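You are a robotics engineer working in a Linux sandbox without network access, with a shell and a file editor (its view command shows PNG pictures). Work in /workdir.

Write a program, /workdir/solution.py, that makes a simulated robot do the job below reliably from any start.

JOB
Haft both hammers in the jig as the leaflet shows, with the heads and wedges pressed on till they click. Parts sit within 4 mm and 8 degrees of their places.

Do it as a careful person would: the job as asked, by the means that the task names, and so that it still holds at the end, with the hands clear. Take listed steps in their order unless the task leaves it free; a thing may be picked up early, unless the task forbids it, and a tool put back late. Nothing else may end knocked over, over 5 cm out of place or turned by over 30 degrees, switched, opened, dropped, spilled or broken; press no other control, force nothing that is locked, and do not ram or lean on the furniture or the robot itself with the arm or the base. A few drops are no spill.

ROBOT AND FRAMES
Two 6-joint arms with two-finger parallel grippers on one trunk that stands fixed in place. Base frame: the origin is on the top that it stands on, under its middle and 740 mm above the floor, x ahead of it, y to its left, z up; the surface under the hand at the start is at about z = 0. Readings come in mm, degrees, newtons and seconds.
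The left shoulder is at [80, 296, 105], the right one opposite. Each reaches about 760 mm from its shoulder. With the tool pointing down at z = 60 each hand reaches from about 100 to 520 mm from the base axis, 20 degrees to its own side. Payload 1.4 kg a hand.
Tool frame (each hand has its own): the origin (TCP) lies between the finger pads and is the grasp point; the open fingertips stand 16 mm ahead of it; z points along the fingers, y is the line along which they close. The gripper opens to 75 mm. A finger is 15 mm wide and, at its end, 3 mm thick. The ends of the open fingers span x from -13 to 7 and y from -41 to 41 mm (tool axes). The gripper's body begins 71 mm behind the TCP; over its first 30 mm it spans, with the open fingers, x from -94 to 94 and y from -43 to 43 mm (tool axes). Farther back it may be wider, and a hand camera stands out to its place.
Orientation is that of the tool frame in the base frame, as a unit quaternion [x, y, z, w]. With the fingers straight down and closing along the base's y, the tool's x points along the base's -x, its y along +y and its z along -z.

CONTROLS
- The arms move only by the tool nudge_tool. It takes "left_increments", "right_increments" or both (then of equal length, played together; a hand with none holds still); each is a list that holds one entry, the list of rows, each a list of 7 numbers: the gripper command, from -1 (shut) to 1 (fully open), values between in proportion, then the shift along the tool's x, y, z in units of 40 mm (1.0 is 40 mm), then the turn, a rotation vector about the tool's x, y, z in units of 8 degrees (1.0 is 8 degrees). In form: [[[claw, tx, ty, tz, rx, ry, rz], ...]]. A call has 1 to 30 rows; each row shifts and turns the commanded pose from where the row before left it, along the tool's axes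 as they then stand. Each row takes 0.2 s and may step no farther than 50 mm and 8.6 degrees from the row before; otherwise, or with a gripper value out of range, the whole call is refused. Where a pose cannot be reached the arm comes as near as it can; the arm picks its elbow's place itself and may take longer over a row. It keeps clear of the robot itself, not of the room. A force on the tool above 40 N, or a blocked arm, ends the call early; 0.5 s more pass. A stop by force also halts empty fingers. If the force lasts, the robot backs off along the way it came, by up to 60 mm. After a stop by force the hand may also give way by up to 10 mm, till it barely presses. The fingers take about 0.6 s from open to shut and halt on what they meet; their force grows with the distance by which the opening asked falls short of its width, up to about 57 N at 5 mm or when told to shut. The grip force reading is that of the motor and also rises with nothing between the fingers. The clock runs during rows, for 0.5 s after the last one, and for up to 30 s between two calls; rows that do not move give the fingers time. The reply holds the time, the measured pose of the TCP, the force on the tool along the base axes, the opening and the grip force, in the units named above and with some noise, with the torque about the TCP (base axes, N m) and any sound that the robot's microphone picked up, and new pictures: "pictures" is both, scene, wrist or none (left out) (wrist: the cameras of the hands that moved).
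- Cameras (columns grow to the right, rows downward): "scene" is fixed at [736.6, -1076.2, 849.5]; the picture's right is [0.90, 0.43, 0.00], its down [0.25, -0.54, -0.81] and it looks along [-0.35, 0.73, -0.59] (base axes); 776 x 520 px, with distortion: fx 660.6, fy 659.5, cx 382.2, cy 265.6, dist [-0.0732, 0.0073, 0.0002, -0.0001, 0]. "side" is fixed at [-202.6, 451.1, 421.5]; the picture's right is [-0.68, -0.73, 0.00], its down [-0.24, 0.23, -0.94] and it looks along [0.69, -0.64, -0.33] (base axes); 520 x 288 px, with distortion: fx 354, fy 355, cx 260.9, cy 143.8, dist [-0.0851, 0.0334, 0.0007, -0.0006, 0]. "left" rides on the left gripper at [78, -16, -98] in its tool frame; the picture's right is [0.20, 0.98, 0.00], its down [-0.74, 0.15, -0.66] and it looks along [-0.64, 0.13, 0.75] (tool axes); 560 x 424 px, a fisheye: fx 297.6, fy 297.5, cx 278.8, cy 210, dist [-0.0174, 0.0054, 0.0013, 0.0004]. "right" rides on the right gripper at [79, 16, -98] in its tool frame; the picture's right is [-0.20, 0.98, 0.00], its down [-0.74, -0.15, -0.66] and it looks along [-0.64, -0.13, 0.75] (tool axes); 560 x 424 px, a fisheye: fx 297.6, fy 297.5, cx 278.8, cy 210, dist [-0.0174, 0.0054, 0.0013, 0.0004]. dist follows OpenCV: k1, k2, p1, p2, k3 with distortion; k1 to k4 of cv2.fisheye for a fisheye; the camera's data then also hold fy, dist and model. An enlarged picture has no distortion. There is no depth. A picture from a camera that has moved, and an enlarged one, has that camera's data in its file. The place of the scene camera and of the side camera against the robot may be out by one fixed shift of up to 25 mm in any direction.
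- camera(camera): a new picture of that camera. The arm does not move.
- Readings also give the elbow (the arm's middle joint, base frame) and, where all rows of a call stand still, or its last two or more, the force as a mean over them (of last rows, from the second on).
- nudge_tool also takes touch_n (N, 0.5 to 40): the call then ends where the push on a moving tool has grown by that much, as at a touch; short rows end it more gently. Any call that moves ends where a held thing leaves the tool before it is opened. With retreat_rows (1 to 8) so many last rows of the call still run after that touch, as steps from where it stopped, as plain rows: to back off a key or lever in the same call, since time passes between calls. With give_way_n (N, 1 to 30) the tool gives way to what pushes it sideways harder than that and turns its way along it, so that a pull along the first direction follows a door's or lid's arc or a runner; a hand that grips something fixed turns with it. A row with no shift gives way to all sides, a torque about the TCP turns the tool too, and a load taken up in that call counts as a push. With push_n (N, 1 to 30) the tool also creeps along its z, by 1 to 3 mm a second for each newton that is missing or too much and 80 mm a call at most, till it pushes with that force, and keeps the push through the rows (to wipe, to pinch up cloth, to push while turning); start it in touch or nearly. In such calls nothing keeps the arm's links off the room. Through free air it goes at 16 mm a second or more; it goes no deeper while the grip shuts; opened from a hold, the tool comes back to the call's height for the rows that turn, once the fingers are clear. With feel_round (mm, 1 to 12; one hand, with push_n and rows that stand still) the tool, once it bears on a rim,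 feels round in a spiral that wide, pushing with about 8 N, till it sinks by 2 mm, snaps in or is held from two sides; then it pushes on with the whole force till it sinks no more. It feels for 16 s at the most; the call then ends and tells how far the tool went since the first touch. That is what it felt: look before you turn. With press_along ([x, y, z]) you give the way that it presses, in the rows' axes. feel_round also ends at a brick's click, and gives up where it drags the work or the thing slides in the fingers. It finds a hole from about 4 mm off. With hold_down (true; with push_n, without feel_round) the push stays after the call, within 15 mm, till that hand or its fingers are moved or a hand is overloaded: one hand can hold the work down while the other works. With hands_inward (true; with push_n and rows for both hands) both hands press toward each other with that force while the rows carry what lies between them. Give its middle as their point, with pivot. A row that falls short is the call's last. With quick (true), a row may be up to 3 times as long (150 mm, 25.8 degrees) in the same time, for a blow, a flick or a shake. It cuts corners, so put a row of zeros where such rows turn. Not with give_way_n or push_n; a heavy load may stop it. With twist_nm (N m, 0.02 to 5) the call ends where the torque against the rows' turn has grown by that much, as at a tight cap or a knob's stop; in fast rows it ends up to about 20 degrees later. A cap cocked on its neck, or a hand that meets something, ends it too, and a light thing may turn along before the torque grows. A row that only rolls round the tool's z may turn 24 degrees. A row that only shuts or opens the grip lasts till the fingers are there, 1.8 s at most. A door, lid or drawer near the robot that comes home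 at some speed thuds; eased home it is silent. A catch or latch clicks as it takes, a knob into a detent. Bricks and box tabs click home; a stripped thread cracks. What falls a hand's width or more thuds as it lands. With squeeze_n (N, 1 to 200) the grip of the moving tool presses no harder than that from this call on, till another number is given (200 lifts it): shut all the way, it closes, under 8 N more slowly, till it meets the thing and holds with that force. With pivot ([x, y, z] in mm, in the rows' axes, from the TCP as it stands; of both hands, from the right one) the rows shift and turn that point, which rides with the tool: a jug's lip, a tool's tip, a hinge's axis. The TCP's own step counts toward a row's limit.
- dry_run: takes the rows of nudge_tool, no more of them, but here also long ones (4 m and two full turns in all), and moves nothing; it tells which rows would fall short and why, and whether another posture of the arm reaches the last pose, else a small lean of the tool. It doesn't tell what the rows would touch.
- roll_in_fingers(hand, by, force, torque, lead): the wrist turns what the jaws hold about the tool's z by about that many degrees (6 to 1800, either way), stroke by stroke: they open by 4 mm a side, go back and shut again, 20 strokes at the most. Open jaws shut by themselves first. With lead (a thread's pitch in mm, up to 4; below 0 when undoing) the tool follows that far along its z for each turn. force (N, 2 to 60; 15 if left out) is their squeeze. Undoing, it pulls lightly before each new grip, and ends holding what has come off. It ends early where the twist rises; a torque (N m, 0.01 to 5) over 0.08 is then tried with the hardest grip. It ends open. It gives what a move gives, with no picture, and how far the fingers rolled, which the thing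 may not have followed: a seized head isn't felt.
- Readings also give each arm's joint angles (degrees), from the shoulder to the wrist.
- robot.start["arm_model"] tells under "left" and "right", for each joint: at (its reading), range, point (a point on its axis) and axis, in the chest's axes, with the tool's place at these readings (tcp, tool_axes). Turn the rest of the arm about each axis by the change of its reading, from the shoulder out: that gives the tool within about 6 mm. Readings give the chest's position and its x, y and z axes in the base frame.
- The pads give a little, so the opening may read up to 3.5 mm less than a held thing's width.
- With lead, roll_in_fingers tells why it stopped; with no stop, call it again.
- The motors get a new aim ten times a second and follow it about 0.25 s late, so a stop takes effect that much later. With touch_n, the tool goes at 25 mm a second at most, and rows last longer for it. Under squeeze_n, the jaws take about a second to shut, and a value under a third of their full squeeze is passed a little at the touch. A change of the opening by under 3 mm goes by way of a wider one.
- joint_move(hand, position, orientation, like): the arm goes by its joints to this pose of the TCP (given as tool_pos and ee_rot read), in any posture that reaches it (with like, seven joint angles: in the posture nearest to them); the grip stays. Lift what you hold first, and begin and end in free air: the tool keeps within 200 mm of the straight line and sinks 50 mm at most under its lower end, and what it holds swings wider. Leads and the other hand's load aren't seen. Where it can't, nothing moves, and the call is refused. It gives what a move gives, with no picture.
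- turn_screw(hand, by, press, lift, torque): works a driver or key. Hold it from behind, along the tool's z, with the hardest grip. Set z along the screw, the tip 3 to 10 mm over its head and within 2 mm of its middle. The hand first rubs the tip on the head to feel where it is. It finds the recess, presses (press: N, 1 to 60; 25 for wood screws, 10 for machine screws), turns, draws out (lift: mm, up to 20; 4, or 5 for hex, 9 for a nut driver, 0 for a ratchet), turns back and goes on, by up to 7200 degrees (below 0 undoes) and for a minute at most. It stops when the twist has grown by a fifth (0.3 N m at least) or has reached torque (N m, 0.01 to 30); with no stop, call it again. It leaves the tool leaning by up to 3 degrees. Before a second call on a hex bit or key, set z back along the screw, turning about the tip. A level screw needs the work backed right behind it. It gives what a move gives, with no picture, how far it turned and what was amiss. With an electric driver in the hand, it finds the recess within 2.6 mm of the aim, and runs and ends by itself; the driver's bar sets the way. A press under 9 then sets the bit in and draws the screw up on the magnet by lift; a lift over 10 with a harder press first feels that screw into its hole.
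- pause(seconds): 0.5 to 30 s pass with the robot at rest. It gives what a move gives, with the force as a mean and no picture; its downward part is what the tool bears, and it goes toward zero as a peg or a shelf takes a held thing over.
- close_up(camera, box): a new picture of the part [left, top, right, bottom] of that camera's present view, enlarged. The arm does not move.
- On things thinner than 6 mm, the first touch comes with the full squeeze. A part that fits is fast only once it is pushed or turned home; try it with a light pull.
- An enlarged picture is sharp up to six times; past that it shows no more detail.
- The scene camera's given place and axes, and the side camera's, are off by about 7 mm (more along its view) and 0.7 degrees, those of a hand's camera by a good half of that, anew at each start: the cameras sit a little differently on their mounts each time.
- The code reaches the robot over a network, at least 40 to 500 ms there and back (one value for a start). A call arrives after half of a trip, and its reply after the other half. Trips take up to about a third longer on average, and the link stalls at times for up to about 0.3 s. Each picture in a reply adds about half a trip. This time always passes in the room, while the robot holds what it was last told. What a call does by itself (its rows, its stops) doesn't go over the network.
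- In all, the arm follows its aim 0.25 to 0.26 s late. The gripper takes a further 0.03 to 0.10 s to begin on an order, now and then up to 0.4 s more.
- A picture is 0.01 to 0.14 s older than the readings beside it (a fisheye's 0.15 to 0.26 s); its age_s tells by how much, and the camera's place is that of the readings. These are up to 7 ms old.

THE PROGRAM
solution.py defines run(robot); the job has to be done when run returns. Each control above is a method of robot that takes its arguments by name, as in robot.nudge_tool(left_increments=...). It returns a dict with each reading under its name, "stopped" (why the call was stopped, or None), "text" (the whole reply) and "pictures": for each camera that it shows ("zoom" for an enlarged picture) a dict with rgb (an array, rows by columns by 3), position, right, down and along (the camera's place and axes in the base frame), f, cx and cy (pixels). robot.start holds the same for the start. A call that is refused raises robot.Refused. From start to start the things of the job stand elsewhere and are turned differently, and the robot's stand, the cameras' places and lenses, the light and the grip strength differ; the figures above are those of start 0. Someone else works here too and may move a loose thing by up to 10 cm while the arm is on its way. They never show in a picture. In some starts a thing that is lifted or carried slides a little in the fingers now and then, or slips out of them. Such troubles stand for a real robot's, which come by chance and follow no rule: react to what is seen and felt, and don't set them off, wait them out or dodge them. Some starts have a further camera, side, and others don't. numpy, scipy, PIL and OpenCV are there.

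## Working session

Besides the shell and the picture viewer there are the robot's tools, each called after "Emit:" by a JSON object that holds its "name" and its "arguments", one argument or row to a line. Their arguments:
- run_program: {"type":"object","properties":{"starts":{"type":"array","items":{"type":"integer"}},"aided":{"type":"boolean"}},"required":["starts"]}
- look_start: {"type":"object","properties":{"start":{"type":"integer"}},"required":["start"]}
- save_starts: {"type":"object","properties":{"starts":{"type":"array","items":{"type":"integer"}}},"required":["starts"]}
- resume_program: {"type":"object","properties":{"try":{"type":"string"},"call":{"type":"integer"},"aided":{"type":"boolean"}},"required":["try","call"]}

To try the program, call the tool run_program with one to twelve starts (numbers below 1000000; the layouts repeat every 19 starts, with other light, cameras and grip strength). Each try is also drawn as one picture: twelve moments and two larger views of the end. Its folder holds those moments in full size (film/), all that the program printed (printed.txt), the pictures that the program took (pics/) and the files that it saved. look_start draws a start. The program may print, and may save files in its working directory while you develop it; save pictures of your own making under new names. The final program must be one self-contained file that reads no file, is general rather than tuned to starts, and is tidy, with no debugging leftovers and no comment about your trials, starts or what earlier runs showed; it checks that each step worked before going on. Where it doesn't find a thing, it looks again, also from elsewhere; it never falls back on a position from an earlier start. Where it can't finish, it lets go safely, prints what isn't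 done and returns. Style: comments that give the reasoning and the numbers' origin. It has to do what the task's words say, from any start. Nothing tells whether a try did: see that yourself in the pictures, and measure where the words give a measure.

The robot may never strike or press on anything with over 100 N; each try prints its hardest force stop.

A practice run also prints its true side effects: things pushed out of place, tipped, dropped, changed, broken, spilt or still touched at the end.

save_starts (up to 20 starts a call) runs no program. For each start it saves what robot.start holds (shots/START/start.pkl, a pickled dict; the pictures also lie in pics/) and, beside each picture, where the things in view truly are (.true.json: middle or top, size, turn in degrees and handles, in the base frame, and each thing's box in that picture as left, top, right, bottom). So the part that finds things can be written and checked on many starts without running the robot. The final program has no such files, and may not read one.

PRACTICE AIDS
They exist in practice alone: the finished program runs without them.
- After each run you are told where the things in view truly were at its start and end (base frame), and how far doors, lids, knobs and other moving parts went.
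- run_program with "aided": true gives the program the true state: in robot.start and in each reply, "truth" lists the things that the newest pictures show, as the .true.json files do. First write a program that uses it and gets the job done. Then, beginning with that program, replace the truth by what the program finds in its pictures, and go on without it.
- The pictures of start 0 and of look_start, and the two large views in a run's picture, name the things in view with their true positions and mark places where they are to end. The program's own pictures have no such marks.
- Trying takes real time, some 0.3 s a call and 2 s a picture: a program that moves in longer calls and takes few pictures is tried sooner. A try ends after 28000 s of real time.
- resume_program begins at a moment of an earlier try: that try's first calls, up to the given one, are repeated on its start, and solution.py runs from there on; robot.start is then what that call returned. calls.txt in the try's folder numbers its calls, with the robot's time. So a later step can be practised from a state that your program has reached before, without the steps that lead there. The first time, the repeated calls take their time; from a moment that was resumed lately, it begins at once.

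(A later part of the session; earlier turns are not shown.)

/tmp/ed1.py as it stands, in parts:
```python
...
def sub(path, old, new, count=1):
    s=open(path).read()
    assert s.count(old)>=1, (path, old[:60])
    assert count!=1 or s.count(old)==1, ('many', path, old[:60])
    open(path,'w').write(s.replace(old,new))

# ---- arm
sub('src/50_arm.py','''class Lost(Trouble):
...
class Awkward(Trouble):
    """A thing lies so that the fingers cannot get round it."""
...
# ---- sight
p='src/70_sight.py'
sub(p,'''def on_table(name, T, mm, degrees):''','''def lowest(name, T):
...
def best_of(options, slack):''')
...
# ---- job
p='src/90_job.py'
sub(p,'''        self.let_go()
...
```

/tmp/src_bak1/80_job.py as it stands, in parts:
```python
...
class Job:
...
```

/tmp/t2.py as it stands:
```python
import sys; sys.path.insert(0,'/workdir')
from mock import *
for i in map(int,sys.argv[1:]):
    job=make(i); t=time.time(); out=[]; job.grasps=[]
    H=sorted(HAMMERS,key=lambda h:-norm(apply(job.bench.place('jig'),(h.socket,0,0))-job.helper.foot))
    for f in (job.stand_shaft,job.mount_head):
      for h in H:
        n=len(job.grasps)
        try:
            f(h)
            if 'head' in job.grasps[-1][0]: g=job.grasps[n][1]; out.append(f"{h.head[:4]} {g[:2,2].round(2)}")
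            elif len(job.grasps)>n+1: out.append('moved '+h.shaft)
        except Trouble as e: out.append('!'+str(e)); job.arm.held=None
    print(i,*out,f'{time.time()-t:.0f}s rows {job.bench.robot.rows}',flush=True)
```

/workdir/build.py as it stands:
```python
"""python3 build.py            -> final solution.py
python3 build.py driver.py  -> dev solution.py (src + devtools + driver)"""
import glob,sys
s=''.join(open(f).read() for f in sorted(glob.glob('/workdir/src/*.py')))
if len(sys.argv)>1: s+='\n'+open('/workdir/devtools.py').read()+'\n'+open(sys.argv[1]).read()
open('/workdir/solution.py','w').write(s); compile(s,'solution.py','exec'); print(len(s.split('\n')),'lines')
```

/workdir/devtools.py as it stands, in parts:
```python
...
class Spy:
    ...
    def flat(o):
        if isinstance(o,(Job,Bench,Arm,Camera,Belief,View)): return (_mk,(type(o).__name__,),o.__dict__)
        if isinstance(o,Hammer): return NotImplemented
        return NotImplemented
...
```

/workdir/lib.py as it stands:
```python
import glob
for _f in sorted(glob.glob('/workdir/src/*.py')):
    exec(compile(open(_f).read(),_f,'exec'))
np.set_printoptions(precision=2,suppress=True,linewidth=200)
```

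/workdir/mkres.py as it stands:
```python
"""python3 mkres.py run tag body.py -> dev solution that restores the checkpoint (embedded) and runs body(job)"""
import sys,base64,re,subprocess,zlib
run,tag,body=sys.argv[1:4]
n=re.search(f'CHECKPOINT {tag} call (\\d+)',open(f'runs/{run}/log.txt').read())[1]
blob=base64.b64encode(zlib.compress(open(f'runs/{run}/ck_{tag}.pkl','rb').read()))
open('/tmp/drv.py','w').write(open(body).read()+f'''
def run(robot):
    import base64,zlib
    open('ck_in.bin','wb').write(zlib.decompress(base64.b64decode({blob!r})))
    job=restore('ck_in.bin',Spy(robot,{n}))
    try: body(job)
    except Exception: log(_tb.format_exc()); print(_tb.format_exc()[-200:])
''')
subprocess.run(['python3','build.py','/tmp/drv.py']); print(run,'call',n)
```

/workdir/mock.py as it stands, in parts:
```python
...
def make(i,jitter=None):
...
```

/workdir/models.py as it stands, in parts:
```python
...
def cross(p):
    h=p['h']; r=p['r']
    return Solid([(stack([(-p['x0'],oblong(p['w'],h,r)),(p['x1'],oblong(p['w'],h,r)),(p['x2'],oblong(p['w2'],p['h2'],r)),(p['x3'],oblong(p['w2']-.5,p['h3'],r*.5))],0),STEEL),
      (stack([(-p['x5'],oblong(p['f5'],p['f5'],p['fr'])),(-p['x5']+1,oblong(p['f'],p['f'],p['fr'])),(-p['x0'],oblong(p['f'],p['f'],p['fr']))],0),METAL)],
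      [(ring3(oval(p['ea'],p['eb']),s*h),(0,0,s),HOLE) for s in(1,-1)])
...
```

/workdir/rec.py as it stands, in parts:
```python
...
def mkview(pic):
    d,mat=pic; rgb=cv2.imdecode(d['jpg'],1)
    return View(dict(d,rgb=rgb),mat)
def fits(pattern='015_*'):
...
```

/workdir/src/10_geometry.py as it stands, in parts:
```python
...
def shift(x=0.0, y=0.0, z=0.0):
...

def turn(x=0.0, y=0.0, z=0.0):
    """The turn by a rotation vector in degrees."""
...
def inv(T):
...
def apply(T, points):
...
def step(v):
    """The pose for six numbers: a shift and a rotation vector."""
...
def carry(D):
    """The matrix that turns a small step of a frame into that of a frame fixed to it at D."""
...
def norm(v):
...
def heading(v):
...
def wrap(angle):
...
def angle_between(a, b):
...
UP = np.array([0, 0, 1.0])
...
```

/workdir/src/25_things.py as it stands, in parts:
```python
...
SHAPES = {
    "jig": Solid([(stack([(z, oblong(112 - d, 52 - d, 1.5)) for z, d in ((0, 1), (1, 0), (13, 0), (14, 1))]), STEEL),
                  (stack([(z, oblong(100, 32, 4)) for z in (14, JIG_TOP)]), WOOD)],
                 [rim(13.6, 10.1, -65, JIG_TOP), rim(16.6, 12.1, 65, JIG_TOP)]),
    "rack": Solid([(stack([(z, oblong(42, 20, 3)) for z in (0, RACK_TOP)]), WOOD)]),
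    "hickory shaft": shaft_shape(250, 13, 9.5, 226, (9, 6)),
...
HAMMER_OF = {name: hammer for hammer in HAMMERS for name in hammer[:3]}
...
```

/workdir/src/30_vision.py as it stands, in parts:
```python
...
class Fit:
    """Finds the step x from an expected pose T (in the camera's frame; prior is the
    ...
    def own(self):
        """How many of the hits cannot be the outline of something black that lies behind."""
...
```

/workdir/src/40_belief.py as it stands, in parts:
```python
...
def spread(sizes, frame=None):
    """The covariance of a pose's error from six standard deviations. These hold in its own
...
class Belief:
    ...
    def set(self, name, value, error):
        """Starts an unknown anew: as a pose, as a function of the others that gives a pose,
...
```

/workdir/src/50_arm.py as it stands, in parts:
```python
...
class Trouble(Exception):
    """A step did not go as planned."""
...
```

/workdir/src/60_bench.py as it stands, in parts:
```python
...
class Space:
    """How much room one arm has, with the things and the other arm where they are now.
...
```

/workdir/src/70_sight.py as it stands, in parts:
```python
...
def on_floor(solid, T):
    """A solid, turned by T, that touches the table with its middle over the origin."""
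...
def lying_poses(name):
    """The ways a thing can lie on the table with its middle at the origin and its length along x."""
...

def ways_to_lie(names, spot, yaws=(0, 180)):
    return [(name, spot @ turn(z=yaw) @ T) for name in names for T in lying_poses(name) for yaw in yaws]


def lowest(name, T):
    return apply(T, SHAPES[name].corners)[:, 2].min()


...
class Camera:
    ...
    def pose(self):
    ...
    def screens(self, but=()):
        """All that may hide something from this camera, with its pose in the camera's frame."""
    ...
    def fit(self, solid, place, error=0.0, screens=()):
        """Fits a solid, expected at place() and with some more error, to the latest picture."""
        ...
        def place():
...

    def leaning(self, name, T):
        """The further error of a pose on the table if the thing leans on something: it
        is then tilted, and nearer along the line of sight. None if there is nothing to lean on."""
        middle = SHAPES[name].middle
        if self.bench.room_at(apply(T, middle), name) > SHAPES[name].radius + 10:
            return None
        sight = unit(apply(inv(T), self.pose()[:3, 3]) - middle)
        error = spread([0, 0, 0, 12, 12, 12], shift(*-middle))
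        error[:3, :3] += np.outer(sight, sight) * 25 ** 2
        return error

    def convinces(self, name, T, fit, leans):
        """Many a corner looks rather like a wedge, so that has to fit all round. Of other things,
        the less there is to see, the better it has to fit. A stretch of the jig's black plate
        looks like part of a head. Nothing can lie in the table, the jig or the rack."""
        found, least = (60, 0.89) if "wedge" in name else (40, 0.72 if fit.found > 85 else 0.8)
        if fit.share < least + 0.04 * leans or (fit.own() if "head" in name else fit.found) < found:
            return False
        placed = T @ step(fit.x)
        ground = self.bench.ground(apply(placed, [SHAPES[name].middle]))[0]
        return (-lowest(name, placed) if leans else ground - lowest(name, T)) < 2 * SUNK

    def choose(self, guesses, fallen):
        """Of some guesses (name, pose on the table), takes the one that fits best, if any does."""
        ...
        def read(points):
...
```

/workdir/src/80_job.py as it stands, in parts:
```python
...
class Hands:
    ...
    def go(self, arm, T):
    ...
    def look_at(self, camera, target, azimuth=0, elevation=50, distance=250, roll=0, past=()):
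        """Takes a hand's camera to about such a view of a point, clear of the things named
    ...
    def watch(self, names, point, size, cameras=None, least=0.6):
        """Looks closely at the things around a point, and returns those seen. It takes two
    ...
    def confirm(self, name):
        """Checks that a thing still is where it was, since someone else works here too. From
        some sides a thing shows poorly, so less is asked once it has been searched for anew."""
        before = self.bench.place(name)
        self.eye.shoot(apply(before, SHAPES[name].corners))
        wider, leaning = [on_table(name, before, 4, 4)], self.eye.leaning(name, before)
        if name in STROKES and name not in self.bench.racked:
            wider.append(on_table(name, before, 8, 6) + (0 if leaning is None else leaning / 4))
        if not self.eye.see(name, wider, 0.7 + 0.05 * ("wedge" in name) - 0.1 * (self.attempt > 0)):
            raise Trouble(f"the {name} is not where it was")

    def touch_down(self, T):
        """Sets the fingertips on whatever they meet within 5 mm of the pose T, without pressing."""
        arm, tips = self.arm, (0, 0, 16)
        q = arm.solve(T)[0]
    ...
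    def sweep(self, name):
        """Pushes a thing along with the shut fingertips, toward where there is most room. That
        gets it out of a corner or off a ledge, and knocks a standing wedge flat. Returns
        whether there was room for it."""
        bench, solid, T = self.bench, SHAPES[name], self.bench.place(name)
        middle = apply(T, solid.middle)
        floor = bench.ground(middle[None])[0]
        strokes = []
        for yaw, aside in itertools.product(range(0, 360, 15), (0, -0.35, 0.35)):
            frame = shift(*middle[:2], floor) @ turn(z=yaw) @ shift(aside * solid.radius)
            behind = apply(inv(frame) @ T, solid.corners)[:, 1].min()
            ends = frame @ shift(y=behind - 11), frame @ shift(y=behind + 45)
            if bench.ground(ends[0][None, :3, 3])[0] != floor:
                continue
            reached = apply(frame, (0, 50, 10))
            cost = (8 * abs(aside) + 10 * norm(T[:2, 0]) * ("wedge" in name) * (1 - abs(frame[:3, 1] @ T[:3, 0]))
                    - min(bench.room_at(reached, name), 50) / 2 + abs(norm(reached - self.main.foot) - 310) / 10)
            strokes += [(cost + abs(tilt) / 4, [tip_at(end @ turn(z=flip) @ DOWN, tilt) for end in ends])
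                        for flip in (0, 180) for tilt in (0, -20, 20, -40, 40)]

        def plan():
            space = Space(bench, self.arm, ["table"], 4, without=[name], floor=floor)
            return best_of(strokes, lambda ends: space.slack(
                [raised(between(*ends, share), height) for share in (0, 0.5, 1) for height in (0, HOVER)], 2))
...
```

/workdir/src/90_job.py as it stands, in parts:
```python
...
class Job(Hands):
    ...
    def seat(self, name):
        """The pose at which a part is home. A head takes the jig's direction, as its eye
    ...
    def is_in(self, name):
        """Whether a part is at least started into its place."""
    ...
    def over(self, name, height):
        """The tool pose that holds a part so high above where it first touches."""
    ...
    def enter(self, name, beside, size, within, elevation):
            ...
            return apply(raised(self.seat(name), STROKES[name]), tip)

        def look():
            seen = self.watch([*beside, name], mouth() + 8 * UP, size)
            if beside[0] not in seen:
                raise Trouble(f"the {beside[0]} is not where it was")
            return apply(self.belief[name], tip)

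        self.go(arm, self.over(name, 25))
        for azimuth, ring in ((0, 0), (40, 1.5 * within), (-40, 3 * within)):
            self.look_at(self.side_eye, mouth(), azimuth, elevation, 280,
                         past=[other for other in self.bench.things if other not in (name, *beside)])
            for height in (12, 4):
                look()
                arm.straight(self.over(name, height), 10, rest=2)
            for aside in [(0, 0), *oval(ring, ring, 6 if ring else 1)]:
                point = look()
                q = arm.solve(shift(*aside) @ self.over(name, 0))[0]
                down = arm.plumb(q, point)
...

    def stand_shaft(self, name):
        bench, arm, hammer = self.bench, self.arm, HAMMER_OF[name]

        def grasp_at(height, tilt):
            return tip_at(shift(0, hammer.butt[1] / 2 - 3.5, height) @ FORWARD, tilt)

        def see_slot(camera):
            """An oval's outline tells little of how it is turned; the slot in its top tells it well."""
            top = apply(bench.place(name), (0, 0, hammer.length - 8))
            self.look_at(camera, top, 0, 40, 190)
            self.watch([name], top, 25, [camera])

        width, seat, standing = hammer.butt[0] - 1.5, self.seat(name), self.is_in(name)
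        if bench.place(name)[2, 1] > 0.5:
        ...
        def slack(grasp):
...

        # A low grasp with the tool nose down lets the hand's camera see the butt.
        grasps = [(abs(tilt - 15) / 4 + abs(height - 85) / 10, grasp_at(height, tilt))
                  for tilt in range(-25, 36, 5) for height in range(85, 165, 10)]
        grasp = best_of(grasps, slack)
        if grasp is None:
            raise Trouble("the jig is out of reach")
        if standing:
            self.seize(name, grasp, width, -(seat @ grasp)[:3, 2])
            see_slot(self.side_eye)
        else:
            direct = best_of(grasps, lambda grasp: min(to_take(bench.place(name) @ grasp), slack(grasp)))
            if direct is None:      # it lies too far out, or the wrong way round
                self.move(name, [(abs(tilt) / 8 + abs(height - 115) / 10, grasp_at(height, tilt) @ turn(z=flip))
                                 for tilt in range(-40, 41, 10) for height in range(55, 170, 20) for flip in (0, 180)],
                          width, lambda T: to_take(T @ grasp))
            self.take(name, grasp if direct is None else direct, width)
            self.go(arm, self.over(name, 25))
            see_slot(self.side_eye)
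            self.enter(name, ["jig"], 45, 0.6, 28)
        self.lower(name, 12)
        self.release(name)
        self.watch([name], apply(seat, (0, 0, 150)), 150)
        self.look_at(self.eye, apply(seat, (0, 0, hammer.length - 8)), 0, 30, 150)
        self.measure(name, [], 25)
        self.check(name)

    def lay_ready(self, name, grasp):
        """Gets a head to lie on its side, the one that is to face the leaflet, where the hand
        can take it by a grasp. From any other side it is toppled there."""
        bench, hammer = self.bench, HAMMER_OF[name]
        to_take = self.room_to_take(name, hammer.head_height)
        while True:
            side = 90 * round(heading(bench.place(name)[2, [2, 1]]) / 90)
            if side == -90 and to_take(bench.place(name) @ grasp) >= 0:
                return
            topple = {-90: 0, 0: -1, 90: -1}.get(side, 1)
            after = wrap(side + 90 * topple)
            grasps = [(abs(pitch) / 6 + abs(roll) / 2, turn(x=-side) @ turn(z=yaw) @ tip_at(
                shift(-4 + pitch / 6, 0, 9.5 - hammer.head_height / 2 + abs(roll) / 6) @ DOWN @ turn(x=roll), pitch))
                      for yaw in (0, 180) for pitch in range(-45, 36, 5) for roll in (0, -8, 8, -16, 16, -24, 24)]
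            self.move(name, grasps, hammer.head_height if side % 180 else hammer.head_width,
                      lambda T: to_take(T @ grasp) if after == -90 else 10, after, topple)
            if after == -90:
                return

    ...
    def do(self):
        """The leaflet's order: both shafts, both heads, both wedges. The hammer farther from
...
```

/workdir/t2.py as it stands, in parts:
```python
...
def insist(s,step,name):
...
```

```bash
cd /workdir && cat src/60_bench.py; cat /tmp/sm2.py; cat mock.py
```

```text
# ---------------------------------------------------------------------------
# The things on the bench, and keeping clear of them
# ---------------------------------------------------------------------------

def beads(start, end, radius, count):
    return np.c_[np.linspace(start, end, count), np.full(count, radius)]


class Balls:
    """Spheres (x, y, z, radius) that stand for an arm."""

    def __init__(self, balls):
        self.balls = balls

    def hides(self, eye, points, grow=0.0, beyond=None):
        rays, to = points - eye, self.balls[:, :3] - eye
        t = np.clip(rays @ to.T / (norm(rays) ** 2)[:, None], 0, 1)
        return (norm(t[..., None] * rays[:, None] - to) < self.balls[:, 3] + grow).any(1)


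def moved(T, balls):
    return np.c_[apply(T, balls[:, :3]), balls[:, 3]]


def apart(a, b):
    return (norm(a[:, None, :3] - b[:, :3]) - a[:, None, 3] - b[:, 3]).min()


# The arm's links at HOME, link by link, from pictures; the sizes of its base and of the
# plate under that are what the controller keeps the hand away from.
PLATE = beads((0, -90, 20), (0, 90, 20), 48, 7)
LINKS = [np.array([[0, 0, 20, 47], [0, 0, 50, 47], [20, 0, 105, 51.0]]),
         beads((20, 0, 160), (20, 0, 369), 38, 6),
         np.vstack([beads((70, 0, 425), (265, 0, 429), 38, 6), beads((60, 0, 379), (200, 0, 413), 38, 4)]),
         np.array([[265, 0, 385, 38], [315, 0, 355, 42.0]]),
         np.array([[265, 0, 355, 38.0]])]
POLE = beads((0, 0, 20), (0, 0, 320), 48, 7)
FOLDED = np.array([20, -40, 110, 78, 90, 0.0])      # hand drawn in and high, looking at the table


def hand_balls(side, opening):
    """The fingertips, and the rest of the hand with its camera, in the tool's frame."""
    rows = [(14, 5, -5, 2, 3), (7, 5, -11, 2.2, 3), (-1, 4, -17, 2.8, 3), (-11, 3, -24, 3.8, 4),
            (-22, 1, -32, 6, 4), (-35, -1, -43, 9, 4), (-48, -3, -60, 11, 4), (-62, -6, -86, 13.5, 5)]
    fingers = [beads((x0, s * (opening / 2 + r), z), (x1, s * (opening / 2 + r), z), r, n)
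               for z, x0, x1, r, n in rows for s in (1, -1)]
    body = [beads((-6, y, -85), (-86, y, -85), 14, 4) for y in (-31, 0, 31)]
    body += [beads((-44, 0, -115), (-44, 0, -140), 32, 2), [[-85, 0, -107, 22]],
             beads((5, 3 * side, -116), (62, 14 * side, -110), 8, 4), [[86, 18 * side, -107, 19]]]
    return np.vstack(fingers[:8]), np.vstack(fingers[8:] + body)


class Bench:
    """The arms, and the things that have been found."""

    def __init__(self, robot):
        self.robot, self.belief, self.things = robot, Belief(), []
        self.arms = [Arm(self, hand) for hand in ("left", "right")]
        self.racked = {hammer.wedge for hammer in HAMMERS}
        self.listen_for, self.clicked = None, set()
        self.site = None        # where the jig stood at first, which tells where the leaflet is

    def call(self, control, **arguments):
        """Calls the robot. A click that it hears is put down to the part being fitted."""
        try:
            reply = getattr(self.robot, control)(**arguments)
        except self.robot.Refused as refusal:
            raise Trouble(f"{control} was refused: {refusal}") from refusal
        if re.search("heard.*(snap|click)", reply["text"]):
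            self.clicked.add(self.listen_for)
        return reply

    def put(self, name, value, error):
        self.belief.set(name, value, error)
        if name not in self.things:
            self.things.append(name)

    def place(self, name):
        """A thing's pose. A held thing's unknown is its pose in the hand."""
        for arm in self.arms:
            if arm.held == name:
                return arm.tool() @ self.belief[name]
        return self.belief[name]

    def forget(self, names):
        self.things = [name for name in self.things if name not in names]

    def pocket(self, name):
        return self.place("rack") @ shift(HAMMER_OF[name].slot, 0, RACK_FLOOR)

    def place_wedges(self, names=None):
        for name in names or sorted(self.racked):
            self.put(name, lambda: self.pocket(name), spread([0.4, 0.4, 0.2, 1.5, 1.5, 2]))

    def ground(self, points):
        """The height of what a small thing would lie on at some points: table, jig or rack."""
        height = np.zeros(len(points))
        for name in {"jig", "rack"} & set(self.things):
            local = apply(inv(self.place(name)), points)[:, :2]
            for low, high in SHAPES[name].boxes:
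                height = np.maximum(height, high[2] * ((low[:2] < local) & (local < high[:2])).all(1))
        return height

    def feet(self):
        return np.vstack([POLE] + [moved(shift(*arm.foot), np.vstack([PLATE, LINKS[0]])) for arm in self.arms])

    def room_at(self, point, but):
        """How far a point is from the robot's feet, the leaflet and all things but one."""
        gaps = [norm(np.maximum(np.abs(apply(inv(self.place(name)), point) - box.mean(0)) - (box[1] - box[0]) / 2, 0))
                for name in self.things if name != but for box in SHAPES[name].boxes]
        return min(*gaps, self.to_leaflet([point])[0], apart(np.r_[point, 0][None], self.feet()))

    def links(self, arm, q):
        links = arm.stand() @ np.array(arm.links(q + arm.errors()))
        return [moved(L, balls) for L, balls in zip(links, LINKS)], links[5] @ arm.TOOL

    def balls(self, arm, q=None):
        links, tool = self.links(arm, arm.q if q is None else q)
        return np.vstack(links + [moved(tool, b) for b in hand_balls(arm.sign, arm.width)])

    def to_leaflet(self, points):
        """How far points are in front of the leaflet and the wall on which it leans. Its foot is
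        155 mm behind the jig's middle, it slopes back by 35 degrees, and the wall is at 345 mm."""
        if self.site is None:
            return np.full(len(points), np.inf)
        _, y, z = apply(inv(self.site), points).T
        return np.minimum((155 - y) * 0.82 + z * 0.57, 345 - y)

    def travel(self, arm, goal, pace=45.0):
        """Goes to joint angles by a clear way: a wide one at a good pace, a narrow one slowly."""
        if far(arm.goal, goal) < 1:
            return
        space = Space(self, arm)
        path = space.route(arm.goal, goal, 22)
        if not path:
            path, pace = space.route(arm.goal, goal, 9), pace / 2
        if not path:
            raise Trouble(f"no clear way for the {arm.hand} arm")
        legs = []
        for a, b in zip(path, path[1:]):        # each leg starts and ends gently, for the wrist's sake
            count = int(far(a, b) / pace) + 2
            legs += [a + (b - a) * (0.4 * s + 0.6 * np.sin(s * np.pi / 2) ** 2) for s in np.arange(1, count + 1) / count]
        arm.trim = np.zeros(6)
        try:
            arm.follow(legs, 48, rest=2)
        except Barred as barred:
            arm.barred.append(barred.posture)
            raise


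class Space:
    """How much room one arm has, with the things and the other arm where they are now.
    The fingertips and the load may come as near as they like to the things in touching,
    which may also name the table, and to whatever is no higher than floor."""

    def __init__(self, bench, arm, touching=(), opening=None, load=None, without=(), floor=0.0):
        self.bench, self.arm, self.touches_table = bench, arm, "table" in touching
        self.tips, self.hand = hand_balls(arm.sign, max(arm.opening, arm.width) if opening is None else opening)
        self.load = np.zeros((0, 4))
        name, T = load or (arm.held, arm.held and bench.belief[arm.held])
        if name:
            low, high = SHAPES[name].corners.min(0), SHAPES[name].corners.max(0)
            half = np.eye(3)[np.argmax(high - low)] * np.max(high - low) / 2
            radius = np.sort(high - low)[1] * 0.6
            ends = (low + high) / 2 + np.outer([-1, 1], half - unit(half) * radius * 0.7)
            self.load = moved(T, beads(*ends, radius, int(2 * norm(half) / radius) + 1))
        boxes = [(inv(bench.place(other) @ shift(*box.mean(0))), (box[1] - box[0]) / 2,
                  other in touching or other not in STROKES and box[1, 2] <= floor)
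                 for other in bench.things if other not in (name, arm.held, *without) for box in SHAPES[other].boxes]
        self.frames = np.array([box[0] for box in boxes]).reshape(-1, 4, 4)
        self.halves = np.array([box[1] for box in boxes]).reshape(-1, 1, 3)
        self.touched = np.array([box[2] for box in boxes], bool)
        other, = (other for other in bench.arms if other is not arm)
        self.others = np.vstack([POLE, bench.balls(other), moved(shift(*other.foot), PLATE)])
        self.plate = moved(bench.belief[arm.hand, "foot"], PLATE)

    def clearance(self, q):
        links, tool = self.bench.links(self.arm, q)
        near, hand = moved(tool, np.vstack([self.tips, self.load])), moved(tool, self.hand)
        balls = np.vstack([near, hand, *links[2:], links[1][2:]])
        local = balls[:, :3] @ self.frames[:, :3, :3].transpose(0, 2, 1) + self.frames[:, None, :3, 3]
        gaps = norm(np.maximum(np.abs(local) - self.halves, 0)) - balls[:, 3]
        gaps[self.touched, :len(near)] = np.inf
        own = np.vstack([self.plate, *links[:2], links[2][:4]])
        return min(gaps.min(initial=np.inf),
                   (balls[:, 2] - balls[:, 3])[len(near) * self.touches_table:].min(),
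                   (self.bench.to_leaflet(balls[:, :3]) - balls[:, 3])[len(self.tips) * self.touches_table:].min(),
                   apart(balls[len(self.tips) - 4:], self.others) - 15 - self.arm.shy,
                   2 * (apart(np.vstack([near[len(self.tips) - 4:], hand]), own) - 1.5 - self.arm.shy),
                   *[far(q, barred) - 25 for barred in self.arm.barred])

    def slack(self, poses, gap_needed=5.0):
        """What the worst of some tool poses has to spare, in mm or in degrees of a joint."""
        solved = [self.arm.solve(T) for T in poses]
        least = min(room - 4 for _, room in solved)
        return least if least < 0 else min(least, *[self.clearance(q) - gap_needed for q, _ in solved])

    def route(self, start, goal, margin):
        """Postures that lead from start to goal with a margin to everything, which may shrink
        toward an end that has less. Two trees grow from the ends toward postures drawn at
        random and toward each other; the way on which they meet is then pulled straight."""
        arm, random = self.arm, np.random.default_rng(0)
        ends = [(q, self.clearance(q)) for q in (start, goal)]

        def reach(a, b):      # the clear part of the line from a to b
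            line = list(np.linspace(a, b, int(far(a, b) / 15) + 2))
            return list(itertools.takewhile(lambda q: self.clearance(q) >= min(
                margin, *[room - 2 + margin / 150 * far(q, end) for end, room in ends]), line[1:])), len(line) - 1

        def grow(tree, q):
            way = min(tree, key=lambda way: far(way[-1], q))
            steps, needed = reach(way[-1], q)
            tree.extend(way + [steps[k]] for k in range(len(steps) - 1, 0, -5))
            return way + steps[-1:], len(steps) == needed

        def straightened(path):
            line = [q for a, b in zip(path, path[1:]) for q in np.linspace(a, b, int(far(a, b) / 80) + 2)[1:]]
            out = path[:1]
            while line:
                last = next((k for k in range(len(line) - 1, 0, -1) if grow([[out[-1]]], line[k])[1]), 0)
                out, line = out + [line[last]], line[last + 1:]
            return out

        trees, paths = [[[start]], [[goal]]], []
        if grow(trees[0], goal)[1]:
            return [start, goal]
        for k in range(400):
            q = start + (goal - start) * random.uniform(-0.1, 1.1)
            q[1:] += (FOLDED - q)[1:] * np.clip(random.uniform(-1, 1.3), 0, 1)     # there is most room drawn in
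            q += random.standard_normal(6) * random.uniform(5, 35)
            q = np.clip(q, arm.LOW + [6, 6, 20, 6, 12, 6], arm.HIGH - [6, 6, 6, 6, 12, 6])
            if np.abs(arm.inverse(arm.forward(q))[0] - q).max() > 1:      # the robot would take another posture
                continue
            first, _ = grow(trees[k % 2], q)
            second, met = grow(trees[1 - k % 2], first[-1])
            if met:
                paths.append(straightened(straightened(first + second[-2::-1])[::-1])[::1 if k % 2 else -1])
            if len(paths) == 3 or paths and k > 60:
                return min(paths, key=lambda way: sum(map(far, way, way[1:])) + 100 * len(way))
        return None
# mock run of the dev build incl. recover paths
import re
src=open('/workdir/smoke.py').read().replace("job.do(); job.withdraw(); print('ok',job.done)","")
exec(src)
def find(s,wanted,lost_at=None):
    for n in wanted:
        if n in STROKES and lost_at is not None:
            s.bench.put(n,shift(*apply(s.bench.site,(-150,-170,0))*[1,1,0])@lying_poses(n)[0],spread([1]*6))
        elif n=='rack' and lost_at is not None: s.bench.place_wedges()
Job.find=find
Job.is_at=lambda s,*a:False
_g=Arm.grip
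def grip(s,o):
    if o==12: s.bench.robot.r.width=0
    return _g(s,o)
Arm.grip=grip
job.do(); job.clear_up(); job.withdraw(); print('ok',job.done)
"""offline logic/planning check: perfect arm, no pictures.  usage: from mock import *; job=make(layout)"""
import sys,pickle,time
from lib import *
import lib, lay
TN={'jig':'hafting jig','rack':'wedge rack','hickory shaft':'short hickory shaft','ash shaft':'long ash shaft','ball pein head':'ball pein head','cross pein head':'cross pein head'}
class Refused(Exception): pass
class Robot:
    Refused=Refused
    def __init__(s,i):
        s.start=pickle.load(open(f'/workdir/shots/{i}/start.pkl','rb')); s.T={}; s.w={}; s.rows=0; s.calls=0; s.width=0; s.text=''
        for h in('left','right'):
            s.T[h]=pose(s.start[h+'_tool_pos'],Rotation.from_quat(s.start[h+'_ee_rot']).as_matrix()); s.w[h]=75
    def reply(s):
        r=dict(stopped=None,text=s.text); s.calls+=1
        for h in s.T:
            T=s.T[h]
            a=[a for a in s.job.bench.arms if a.hand==h][0]
            T=a.forward(a.goal)
            r[h+'_joint angles']=[0]*7; r[h+'_tool_pos']=T[:3,3]; r[h+'_ee_rot']=Rotation.from_matrix(T[:3,:3]).as_quat(); r[h+'_gripper_width']=max(s.w[h],s.width if s.w[h]<1 else 0)
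        return r
    def nudge_tool(s,**k):
        for h in s.T:
            for row in k.get(h+'_increments',[[]])[0]: s.w[h]=(row[0]+1)*37.5; s.rows+=1; assert -1<=row[0]<=1
        return s.reply()
    def joint_move(s,**k): return s.reply()
Camera.shoot=lambda s,*a:None
Camera.see=lambda s,*a,**k:True
def make(i,jitter=None):
    r=Robot(i); job=r.job=Job(r); th=lay.things(i); b=job.bench
    for n,tn in TN.items():
        t=th[tn]; T=shift(*t['centre'][:2])@turn(z=t['yaw']+(90 if 'shaft' in n else 0))@lying_poses(n)[0]
        if jitter is not None and 'head' in n: T=shift(*t['centre'][:2])@turn(z=jitter.uniform(0,360))@lying_poses(n)[0]
        b.put(n,T,spread([1]*6))
    b.site=b.place('jig'); b.place_wedges(); job.main=min(b.arms,key=lambda a:norm(a.foot-b.place('jig')[:3,3])); job.work_with(job.main)
    for a in b.arms: a.follow([FOLDED])
    return job
_seize=Job.seize
def seize(s,name,grasp,width,*a,**k):
    s.bench.robot.width=width-1; s.grasps=getattr(s,'grasps',[])+[(name,grasp,s.arm is s.main)]; return _seize(s,name,grasp,width,*a,**k)
Job.seize=seize
_press=Job.press
def press(s,*a,**k):
    s.bench.robot.text="heard: snap" if "ball" not in a[0] or k else ""; r=_press(s,*a,**k); s.mights=getattr(s,"mights",[])+[s.arm.might(a[1],k.get("way",-UP),a[2])]; s.bench.robot.text=''; return r
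Job.press=press
```

```bash
cd /workdir && cat t2.py; cat > /tmp/ed12.py <<'E'
exec(open('/tmp/ed1.py').read().split('# ---- arm')[0])
sub('src/90_job.py','''        def see_slot(camera):
            """An oval's outline tells little of how it is turned; the slot in its top tells it well."""
            top = apply(bench.place(name), (0, 0, hammer.length - 8))
            self.look_at(camera, top, 0, 40, 190)
            self.watch([name], top, 25, [camera])

''','')
sub('src/90_job.py','''    def stand_shaft(self, name):
''','''    def see_slot(self, name):
        """An oval's outline tells little of how it has rolled between the pads; the slot in its top
        tells it well. Over the jig, the top is too high for the helper, so it is leant toward it."""
        if not self.is_in(name):
            T, space, (along, ahead) = self.over(name, 25), Space(self.bench, self.arm), self.seat(name)[:3, :2].T
            axis = ahead * np.sign(along @ (self.helper.foot - T[:3, 3]))
            leant = best_of([(back / 30 - lean / 5, shift(*T[:3, 3] - back * ahead) @ turn(*lean * axis) @ shift(*-T[:3, 3]) @ T)
                             for lean in (45, 30, 15) for back in (0, 40)], lambda T: space.slack([T], 15))
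            self.go(self.arm, T if leant is None else leant)
        top = apply(self.bench.place(name), (0, 0, HAMMER_OF[name].length - 8))
        self.look_at(self.side_eye, top, 0, 30, 190)
        self.watch([name], top, 25, [self.side_eye])

    def stand_shaft(self, name):
''')
sub('src/90_job.py','''-(seat @ grasp)[:3, 2])
            see_slot(self.side_eye)''','''-(seat @ grasp)[:3, 2])
            self.see_slot(name)''')
sub('src/90_job.py','''            self.go(arm, self.over(name, 25))
            see_slot(self.side_eye)
''','''            self.see_slot(name)
''')
sub('src/90_job.py','''        self.look_at(self.eye, apply(seat, (0, 0, hammer.length - 8)), 0, 30, 150)
''','''        top = apply(seat, (0, 0, hammer.length - 8))        # along the slot, where the shade in it does not mislead
        self.look_at(self.eye, top, heading(seat[:3, 1]) - heading(top - arm.foot), 30, 150)
''')
# heads on an edge
sub('src/90_job.py','''            side = 90 * round(heading(bench.place(name)[2, [2, 1]]) / 90)
''','''            roll = heading(bench.place(name)[2, [2, 1]])
            side = 90 * round(roll / 90)
            if abs(roll - side) > 35:
                raise Awkward(f"the {name} stands on an edge")
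''')
sub('src/70_sight.py','''        found, least = (60, 0.89) if "wedge" in name else (40, 0.72 if fit.found > 85 else 0.8)
        if fit.share < least + 0.04 * leans or (fit.own() if "head" in name else fit.found) < found:
''','''        found, least = (60, 0.89) if "wedge" in name else (40, 0.72 if fit.found > 85 else 0.8)
        if fit.share < least + 0.04 * leans or fit.found < found or "head" in name and fit.own() < 55:
''')
sub('src/70_sight.py','''def ways_to_lie(names, spot, yaws=(0, 180)):
    return [(name, spot @ turn(z=yaw) @ T) for name in names for T in lying_poses(name) for yaw in yaws]
''','''def ways_to_lie(name, spot, fallen, yaws=(0, 180)):
    """Guesses (name, pose) along a spot's x. A head that has fallen may also rest on a long
    edge, and a wedge on its thick end."""
    poses = lying_poses(name)
    if fallen and "head" in name:
        poses += [on_floor(SHAPES[name], turn(x=roll)) for roll in (-45, 45)]
    if "wedge" in name:
        poses += [turn(z=yaw) @ on_floor(SHAPES[name], turn(x=180)) for yaw in (0, 45, 90, 135)]
    return [(name, spot @ turn(z=yaw) @ T) for T in poses for yaw in yaws]
''')
E
python3 /tmp/ed12.py; grep -n ways_to_lie src/*
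```

```text
import sys; sys.path.insert(0,'/workdir')
from mock import *
import traceback
Job.find_jig=lambda s:None
Job.find=lambda s,*a:None
def insist(s,step,name):
    n=len(s.grasps)
    try:
        s.bench.travel(s.helper,FOLDED); s.bench.listen_for=name; step(name)
        if len(s.grasps)-n!=1+('head' in name) or not s.grasps[n][2]: out.append(f"{name}: {[(g[0][:4],g[2]) for g in s.grasps[n:]]}")
    except Trouble as e:
        tb=traceback.extract_tb(e.__traceback__); out.append(f'!{name} '+'>'.join(f'{x.name}:{x.lineno}' for x in tb[1:-1])+' '+str(e)); s.arm.held=None
        s.arm.follow([FOLDED]); s.work_with(s.main); s.bench.put(name,s.seat(name),spread([1]*6))
Job.insist=insist
if __name__=='__main__':
  for i in map(int,sys.argv[1:]):
    job=make(i%19,np.random.default_rng(i) if i>18 else None); t=time.time(); out=[]; job.grasps=[]
    try: job.do(); job.withdraw()
    except Trouble as e: out.append('!!'+str(e))
    print(i,*out,job.mights,f'{time.time()-t:.0f}s rows {job.bench.robot.rows}',flush=True)
src/70_sight.py:23:def ways_to_lie(name, spot, fallen, yaws=(0, 180)):
src/70_sight.py:237:            guesses = ways_to_lie(alike, spot)
src/70_sight.py:248:                self.choose(ways_to_lie(found[-1:], shift(*T[:2, 3]) @ turn(z=heading(T[:3, 0])), [0]), fallen)
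```

```bash
cd /workdir && cat > /tmp/ed13.py <<'E'
exec(open('/tmp/ed1.py').read().split('# ---- arm')[0])
s=open('src/70_sight.py').read()
a=s.index('def ways_to_lie'); b=s.index('def lowest')
s=s[:a]+'''def ways_to_lie(names, spot, fallen, yaws=(0, 180)):
    """Guesses (name, pose) along a spot's x. A head that has fallen may also rest on a long edge."""
    def on_edge(name):
        return [on_floor(SHAPES[name], turn(x=roll)) for roll in (-45, 45) if fallen and "head" in name]

    return [(name, spot @ turn(z=yaw) @ T) for name in names for T in lying_poses(name) + on_edge(name) for yaw in yaws]


'''+s[b:]
open('src/70_sight.py','w').write(s)
sub('src/70_sight.py','''            guesses = ways_to_lie(alike, spot)
            if kind == "head" and fallen:       # the soft mat can hold it on an edge
                guesses += [(name, spot @ turn(z=yaw) @ on_floor(SHAPES[name], turn(x=roll))) for yaw in (0, 180) for roll in (-45, 45)]
''','''            guesses = ways_to_lie(alike, spot, fallen)
''')
sub('src/70_sight.py','''                self.choose(ways_to_lie(found[-1:], shift(*T[:2, 3]) @ turn(z=heading(T[:3, 0])), [0]), fallen)''',
'''                spot = shift(*T[:2, 3]) @ turn(z=heading(T[:3, 0]))
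                self.choose(ways_to_lie(found[-1:], spot, fallen, [0]), fallen)''')
E
python3 /tmp/ed13.py
cat > /tmp/eg.py <<'E'
import sys; sys.path.insert(0,'/workdir')
from rec import *
seen=set()
for pat in sys.argv[1:]:
  for f in fits(pat):
    if f['by']!='choose' or 'head' not in f['name'] or f['share']<0.6 or f['found']<40 or not f['truth']: continue
    S=SHAPES[f['name']]; W=f['cam']@f['T']@step(f['x']); c=apply(W,S.middle); t=f['truth']
    if norm(c-t['centre'])>25 or abs(wrap(heading(W[:3,0])-t['yaw']))>30 or (f['run'],f['n']) in seen: continue
    seen.add((f['run'],f['n'])); v=mkview(f['pic']); out=[]
    for n,T in ways_to_lie([f['name']],shift(*c[:2])@turn(z=heading(W[:3,0])),True,[0]):
        Tc=inv(f['cam'])@T; A=carry(inv(f['T'])@Tc); fs=[]
        for seed in range(3):
            fs.append(Fit(v,S,Tc,A@f['prior']@A.T,screens(f),seed))
            if fs[-1].share>0.88: break
        out.append(max(fs,key=Fit.merit))
    sh=[g.share for g in out]
    print(f['run'][-2:],f['n'],f['camera'][0],f['name'][:4],'tilt',t['tilt'],' '.join(f'{g.share:.2f}/{g.found}' for g in out),'EDGE' if np.argmax(sh)>1 else '', 'close' if max(sh[2:])>max(sh[:2])-0.04 else '')
E
(OMP_NUM_THREADS=1 python3 /tmp/eg.py '027_*' > /tmp/eg1.txt &  OMP_NUM_THREADS=1 python3 /tmp/eg.py '028_*' > /tmp/eg2.txt; wait); cat /tmp/eg1.txt /tmp/eg2.txt | awk '$2>45 || /EDGE|close/'; cat /tmp/eg?.txt | wc -l
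```

```text
52 127 l ball tilt 90 0.66/91 0.94/141 0.68/94 0.66/91  
52 212 l cros tilt 0 0.98/159 0.66/86 0.65/57 0.53/49  
54 147 l ball tilt 0 0.89/151 0.62/93 0.59/95 0.58/95  
54 185 l ball tilt 90 0.83/122 0.94/146 0.67/96 0.74/99  
54 247 l cros tilt 0 0.94/146 0.65/91 0.44/61 0.48/58  
54 263 l cros tilt 0 0.92/145 0.71/90 0.57/77 0.61/77  
56 52 r ball tilt 0 0.87/139 0.56/74 0.55/83 0.52/78  
59 164 r cros tilt 0 0.91/151 0.59/85 0.41/54 0.35/44  
60 207 s ball tilt 0 0.98/151 0.80/113 0.73/92 0.67/91  
61 314 l cros tilt 180 0.98/143 0.70/80 0.50/60 0.53/53  
61 327 l cros tilt 180 0.97/150 0.72/100 0.53/69 0.45/59  
61 340 l cros tilt 180 0.99/157 0.69/98 0.43/57 0.32/45  
61 448 l cros tilt 90 0.68/98 0.95/151 0.52/69 0.53/70  
62 222 r ball tilt 0 0.91/151 0.59/83 0.42/63 0.59/93  
63 447 r cros tilt 45 0.69/51 0.65/61 0.98/137 0.65/87 EDGE close
63 724 r cros tilt 45 0.35/27 0.59/41 0.98/98 0.51/45 EDGE close
63 770 r cros tilt 45 0.69/50 0.57/50 0.96/135 0.64/86 EDGE close
63 943 r cros tilt 45 0.51/34 0.71/50 0.97/94 0.57/48 EDGE close
69 310 r ball tilt 0 0.97/165 0.61/90 0.61/94 0.70/111  
70 213 l cros tilt 0 0.99/163 0.70/105 0.35/44 0.45/40  
70 236 l cros tilt 90 0.71/80 0.91/104 0.49/54 0.51/50  
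73 225 l cros tilt 90 0.69/94 0.93/137 0.43/58 0.40/45  
67
```

```bash
cd /workdir && cat > /tmp/eg3.py <<'E'
import sys; sys.path.insert(0,'/workdir')
from rec import *
best={}
for f in fits(sys.argv[1]):
    if f['by']!='see' or 'head' not in f['name'] or f['held'] or not f['truth'] or f['truth']['centre'][2]>60: continue
    k=(f['run'],f['n'])
    if k not in best or f['share']>best[k]['share']+0.05: best[k]=f
for f in best.values():
    if f['share']<0.55: continue
    S=SHAPES[f['name']]; T=f['T']@step(f['x']); v=mkview(f['pic']); sh=[]
    for roll in(0,45,90,135):
        fs=[]
        for seed in range(3):
            fs.append(Fit(v,S,T@turn(x=roll),spread([3,3,3,1,3,3]),screens(f),seed))
            if fs[-1].share>0.88: break
        sh.append(max(fs,key=Fit.merit).share)
    print('%+.2f'%(max(sh[1:])-sh[0]),f['run'][-2:],f['n'],f['name'][:4],f['truth']['tilt'],round(f['share'],2),np.round(sh,2))
E
(OMP_NUM_THREADS=1 python3 /tmp/eg3.py '027_*' > /tmp/eg1.txt &  OMP_NUM_THREADS=1 python3 /tmp/eg3.py '028_*' > /tmp/eg2.txt; wait); cat /tmp/eg1.txt /tmp/eg2.txt | sort -g -r | head -14; cat /tmp/eg?.txt | wc -l
```

```text
+0.32 63 219 cros 45 0.62 [0.67 1.   0.53 0.71]
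-0.07 69 314 ball 0 0.88 [0.9  0.6  0.83 0.61]
-0.09 73 145 ball 90 0.84 [0.8  0.67 0.7  0.63]
-0.09 58 191 cros 0 0.98 [0.98 0.53 0.89 0.5 ]
-0.09 56 147 cros 0 0.99 [0.98 0.49 0.89 0.49]
-0.12 53 189 ball 0 0.84 [0.85 0.59 0.73 0.56]
-0.13 67 147 ball 90 0.82 [0.82 0.69 0.7  0.63]
-0.13 51 146 ball 90 0.8 [0.83 0.6  0.7  0.6 ]
-0.14 66 117 ball 0 0.89 [0.89 0.58 0.74 0.59]
-0.14 61 207 ball 90 0.87 [0.88 0.65 0.74 0.63]
-0.14 54 167 ball 90 0.83 [0.83 0.65 0.69 0.62]
-0.15 70 155 ball 90 0.84 [0.86 0.63 0.71 0.61]
-0.15 61 285 cros 0 0.91 [0.95 0.4  0.79 0.39]
-0.16 74 212 cros 0 0.96 [0.95 0.44 0.79 0.36]
106
```

```bash
cd /workdir && cat > /tmp/ed14.py <<'E'
exec(open('/tmp/ed1.py').read().split('# ---- arm')[0])
sub('src/70_sight.py','''    def leaning(self, name, T):
''','''    def sees_rolled(self, name):
        """Whether a head, which looks much alike from all sides, fits better when rolled about its length."""
        T, screens = self.bench.place(name), self.screens([name])
        shares = [self.fit(SHAPES[name], lambda: T @ turn(x=roll), spread([3, 3, 3, 1, 3, 3]), screens).share
                  for roll in (0, 45, 90, 135)]
        return max(shares) > shares[0] + 0.08

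    def leaning(self, name, T):
''')
sub('src/70_sight.py','''        T, screens = self.bench.place(name), self.screens([name])
        shares = [self.fit(SHAPES[name], lambda: T @ turn(x=roll), spread([3, 3, 3, 1, 3, 3]), screens).share
''','''        error, screens = spread([3, 3, 3, 1, 3, 3]), self.screens([name])
        shares = [self.fit(SHAPES[name], lambda: self.bench.place(name) @ turn(x=roll), error, screens).share
''')
sub('src/80_job.py','''            raise Trouble(f"the {name} is not where it was")

    def touch_down''','''            raise Trouble(f"the {name} is not where it was")
        if "head" in name and self.eye.sees_rolled(name):
            raise Trouble(f"the {name} lies on another side")

    def touch_down''')
sub('src/80_job.py','''        gets it out of a corner or off a ledge, and knocks a standing wedge flat. Returns
        whether there was room for it."""''','''        gets it out of a corner or off a ledge, and tips over a wedge or a head that stands on
        an edge. Returns whether there was room for it."""''')
sub('src/80_job.py','''        strokes = []
''','''        tipping = T[:3, 0] * [1, 1, 0] if "wedge" in name else np.cross(UP, T[:3, 0]) * 2 * T[2, 1] * T[2, 2]
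        strokes = []
''')
sub('src/80_job.py','''10 * norm(T[:2, 0]) * ("wedge" in name) * (1 - abs(frame[:3, 1] @ T[:3, 0]))''','''10 * (norm(tipping) - abs(frame[:3, 1] @ tipping))''')
sub('mock.py','Camera.shoot=','Camera.sees_rolled=lambda s,*a:False\nCamera.shoot=')
E
python3 /tmp/ed14.py; cat smoke.py | head -30
cat > /tmp/t5.py <<'E'
import sys; sys.path.insert(0,'/workdir')
from t2 import *
_w=Job.watch
def watch(s,names,point,size,cameras=None,**k):
    if size==25:
        cam=(cameras or [s.eye])[0]; T=s.bench.place(names[0]); eye=apply(inv(T),cam.pose()[:3,3])-[0,0,HAMMER_OF[names[0]].length]
        out.append('| %s lean %2.0f az %4.0f el %2.0f d %3.0f'%(names[0][0],angle_between(T[:3,2],UP),heading(eye),90-angle_between(eye,UP),norm(eye)))
    return _w(s,names,point,size,cameras,**k)
Job.watch=watch
Job.mount_head=Job.set_wedge=lambda s,n:s.grasps.extend([(n,0,1)]*(1+('head' in n)))
import t2
for i in map(int,sys.argv[1:]):
    job=make(i); t=time.time(); out=t2.out=[]; job.grasps=[]
    job.do(); print(i,*[o for o in out if o[0] in '|!'],f'{time.time()-t:.0f}s',flush=True)
E
(OMP_NUM_THREADS=1 python3 /tmp/t5.py 0 1 2 3 4 5 6 7 8 9 > /tmp/a.txt & OMP_NUM_THREADS=1 python3 /tmp/t5.py 10 11 12 13 14 15 16 17 18 > /tmp/b.txt; wait); cat /tmp/a.txt /tmp/b.txt
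```

```text
"""runs the built dev solution.py against the mock (catches crashes in the tracing)"""
import os,sys; os.makedirs('/tmp/sm',exist_ok=True); os.chdir('/tmp/sm'); sys.path.insert(0,'/workdir')
exec(open('/workdir/solution.py').read())
src=open('/workdir/mock.py').read().replace('from lib import *','').replace('import lib, lay','os.chdir("/workdir"); import lay; os.chdir("/tmp/sm")').replace("r=Robot(i); job=r.job=Job(r); th=lay.things(i)","r=Robot(i); job=r.job=Job(Spy(r)); os.chdir('/workdir'); th=lay.things(i); os.chdir('/tmp/sm')").replace("r[h+'_joint angles']=[0]*7;","r[h+'_joint angles']=[0]*7; r[h+'_ft_force']=0; r[h+'_finger_force']=0;")
exec(src.replace("s.bench.robot.","s.bench.robot.r."))
Job.find_jig=lambda s:None
Job.find=lambda s,*a:None
job=make(int(sys.argv[1])); job.grasps=[]
checkpoint=lambda *a:None
job.do(); job.withdraw(); print('ok',job.done)
0 | a lean 45 az  168 el 49 d 184 | a lean  0 az -100 el 16 d 198 | h lean 45 az  161 el 61 d 183 | h lean  0 az  -90 el 27 d 146 5s
1 | h lean 45 az   12 el 49 d 184 | h lean  0 az  -90 el 16 d 198 | a lean 45 az   24 el 60 d 183 | a lean  0 az  -90 el 16 d 198 5s
2 | a lean 45 az  151 el 59 d 183 | a lean  0 az -100 el 16 d 198 | h lean 45 az  142 el 57 d 183 | h lean  0 az  -90 el 27 d 146 4s
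3 | a lean 45 az  169 el 49 d 184 | a lean  0 az -100 el 16 d 198 | h lean 45 az  151 el 59 d 183 | h lean  0 az  -90 el 27 d 146 5s
4 | h lean 45 az   20 el 48 d 184 | h lean  0 az  -90 el 27 d 146 | a lean 45 az   35 el 58 d 183 | a lean  0 az  -90 el 27 d 146 4s
5 | a lean 45 az  168 el 49 d 184 | a lean  0 az -100 el 16 d 198 | h lean 45 az  160 el 61 d 183 | h lean  0 az  -90 el 27 d 146 4s
6 | h lean 45 az   12 el 49 d 184 | h lean  0 az  -90 el 27 d 146 | a lean 45 az   24 el 60 d 183 | a lean  0 az  -90 el 27 d 146 5s
7 | h lean 45 az   17 el 61 d 183 | h lean  0 az  -90 el 16 d 198 | a lean 45 az   24 el 60 d 183 | a lean  0 az  -90 el 16 d 198 4s
8 | a lean 45 az  168 el 49 d 184 | a lean  0 az -100 el 16 d 198 | h lean 45 az  161 el 61 d 183 | h lean  0 az  -90 el 27 d 146 6s
9 | h lean 45 az   12 el 49 d 184 | h lean  0 az  -90 el 16 d 198 | a lean 45 az   24 el 60 d 183 | a lean  0 az  -90 el 16 d 198 4s
10 | h lean 45 az   20 el 48 d 184 | h lean  0 az  -90 el 27 d 146 | a lean 45 az   35 el 58 d 183 | a lean  0 az  -90 el 16 d 198 4s
11 | a lean 45 az -137 el 41 d 185 | a lean  0 az  -90 el 27 d 146 | h lean 45 az -118 el 47 d 184 | h lean  0 az  -90 el 27 d 146 4s
12 | a lean 45 az  168 el 49 d 184 | a lean  0 az -100 el 16 d 198 | h lean 45 az  160 el 61 d 183 | h lean  0 az  -90 el 27 d 146 4s
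13 | h lean 45 az   11 el 49 d 184 | h lean  0 az  -90 el 16 d 198 | a lean 45 az   22 el 60 d 183 | a lean  0 az  -90 el 16 d 198 5s
14 | h lean 45 az   11 el 49 d 184 | h lean  0 az  -90 el 16 d 198 | a lean 45 az   21 el 60 d 183 | a lean  0 az  -90 el 16 d 198 4s
15 | a lean 45 az  168 el 49 d 184 | a lean  0 az -100 el 16 d 198 | h lean 45 az  160 el 61 d 183 | h lean  0 az  -90 el 16 d 198 5s
16 | h lean 45 az   19 el 48 d 184 | h lean  0 az  -90 el 27 d 146 | a lean 45 az   35 el 58 d 183 | a lean  0 az  -90 el 16 d 198 5s
17 | h lean 45 az   12 el 49 d 184 | h lean  0 az  -90 el 16 d 198 | a lean 45 az   22 el 60 d 183 | a lean  0 az  -90 el 16 d 198 4s
18 | a lean 45 az  169 el 49 d 184 | a lean  0 az -100 el 16 d 198 | h lean 45 az  161 el 61 d 183 | h lean  0 az  -90 el 27 d 146 6s
```

```bash
cd /workdir && python3 build.py d0.py && OMP_NUM_THREADS=1 python3 /tmp/sm2.py 0 && cat > /tmp/body.py <<'E'
def body(job):
    job.insist(job.mount_head,'cross pein head')
    print('mounted')
E
python3 mkres.py 028_start63 rec219 /tmp/body.py
```

```text
2449 lines
ok ['ash shaft', 'hickory shaft', 'cross pein head', 'ball pein head', 'wide wedge', 'narrow wedge']
2459 lines
028_start63 call 219
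```

Emit:
{"name": "resume_program", "arguments": {
  "try": "028_start63",
  "call": 219,
  "aided": true
}}

```text
start 63: the program ran to its end; ended at 432 s after 40 calls; force stops 0; side effects: none; picture: runs/029_start63/film.png
truly, at the start (base frame, mm): short hickory shaft middle [474.0, 239.0, 9.0], turned -122.0 degrees; long ash shaft middle [250.0, -28.0, 11.0], turned -135.0 degrees; ball pein head middle [431.0, 422.0, 12.0], turned -37.0 degrees; narrow wedge middle [333.0, 225.0, 23.0], turned -168.0 degrees; cross pein head middle [171.0, 194.0, 14.0], turned 4.0 degrees; wide wedge middle [290.0, 216.0, 23.0], turned -168.0 degrees; wedge rack middle [312.0, 221.0, 11.0], turned -168.0 degrees; hafting jig middle [360.0, 93.0, 37.0], turned -135.0 degrees; leaflet middle [551.0, -80.0, 133.0], turned -135.0 degrees
truly, at the end (base frame, mm): short hickory shaft middle [406.0, 139.0, 139.0], turned -136.0 degrees; long ash shaft middle [314.0, 47.0, 152.0], turned -133.0 degrees; ball pein head middle [407.0, 139.0, 252.0], turned -136.0 degrees; narrow wedge middle [333.0, 225.0, 23.0], turned -168.0 degrees; cross pein head middle [310.0, 44.0, 276.0], turned -135.0 degrees; wide wedge middle [290.0, 216.0, 23.0], turned -168.0 degrees; hafting jig middle [360.0, 93.0, 37.0], turned -135.0 degrees; wedge rack middle [312.0, 221.0, 11.0], turned -168.0 degrees; leaflet middle [551.0, -80.0, 133.0], turned -135.0 degrees
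mounted
```

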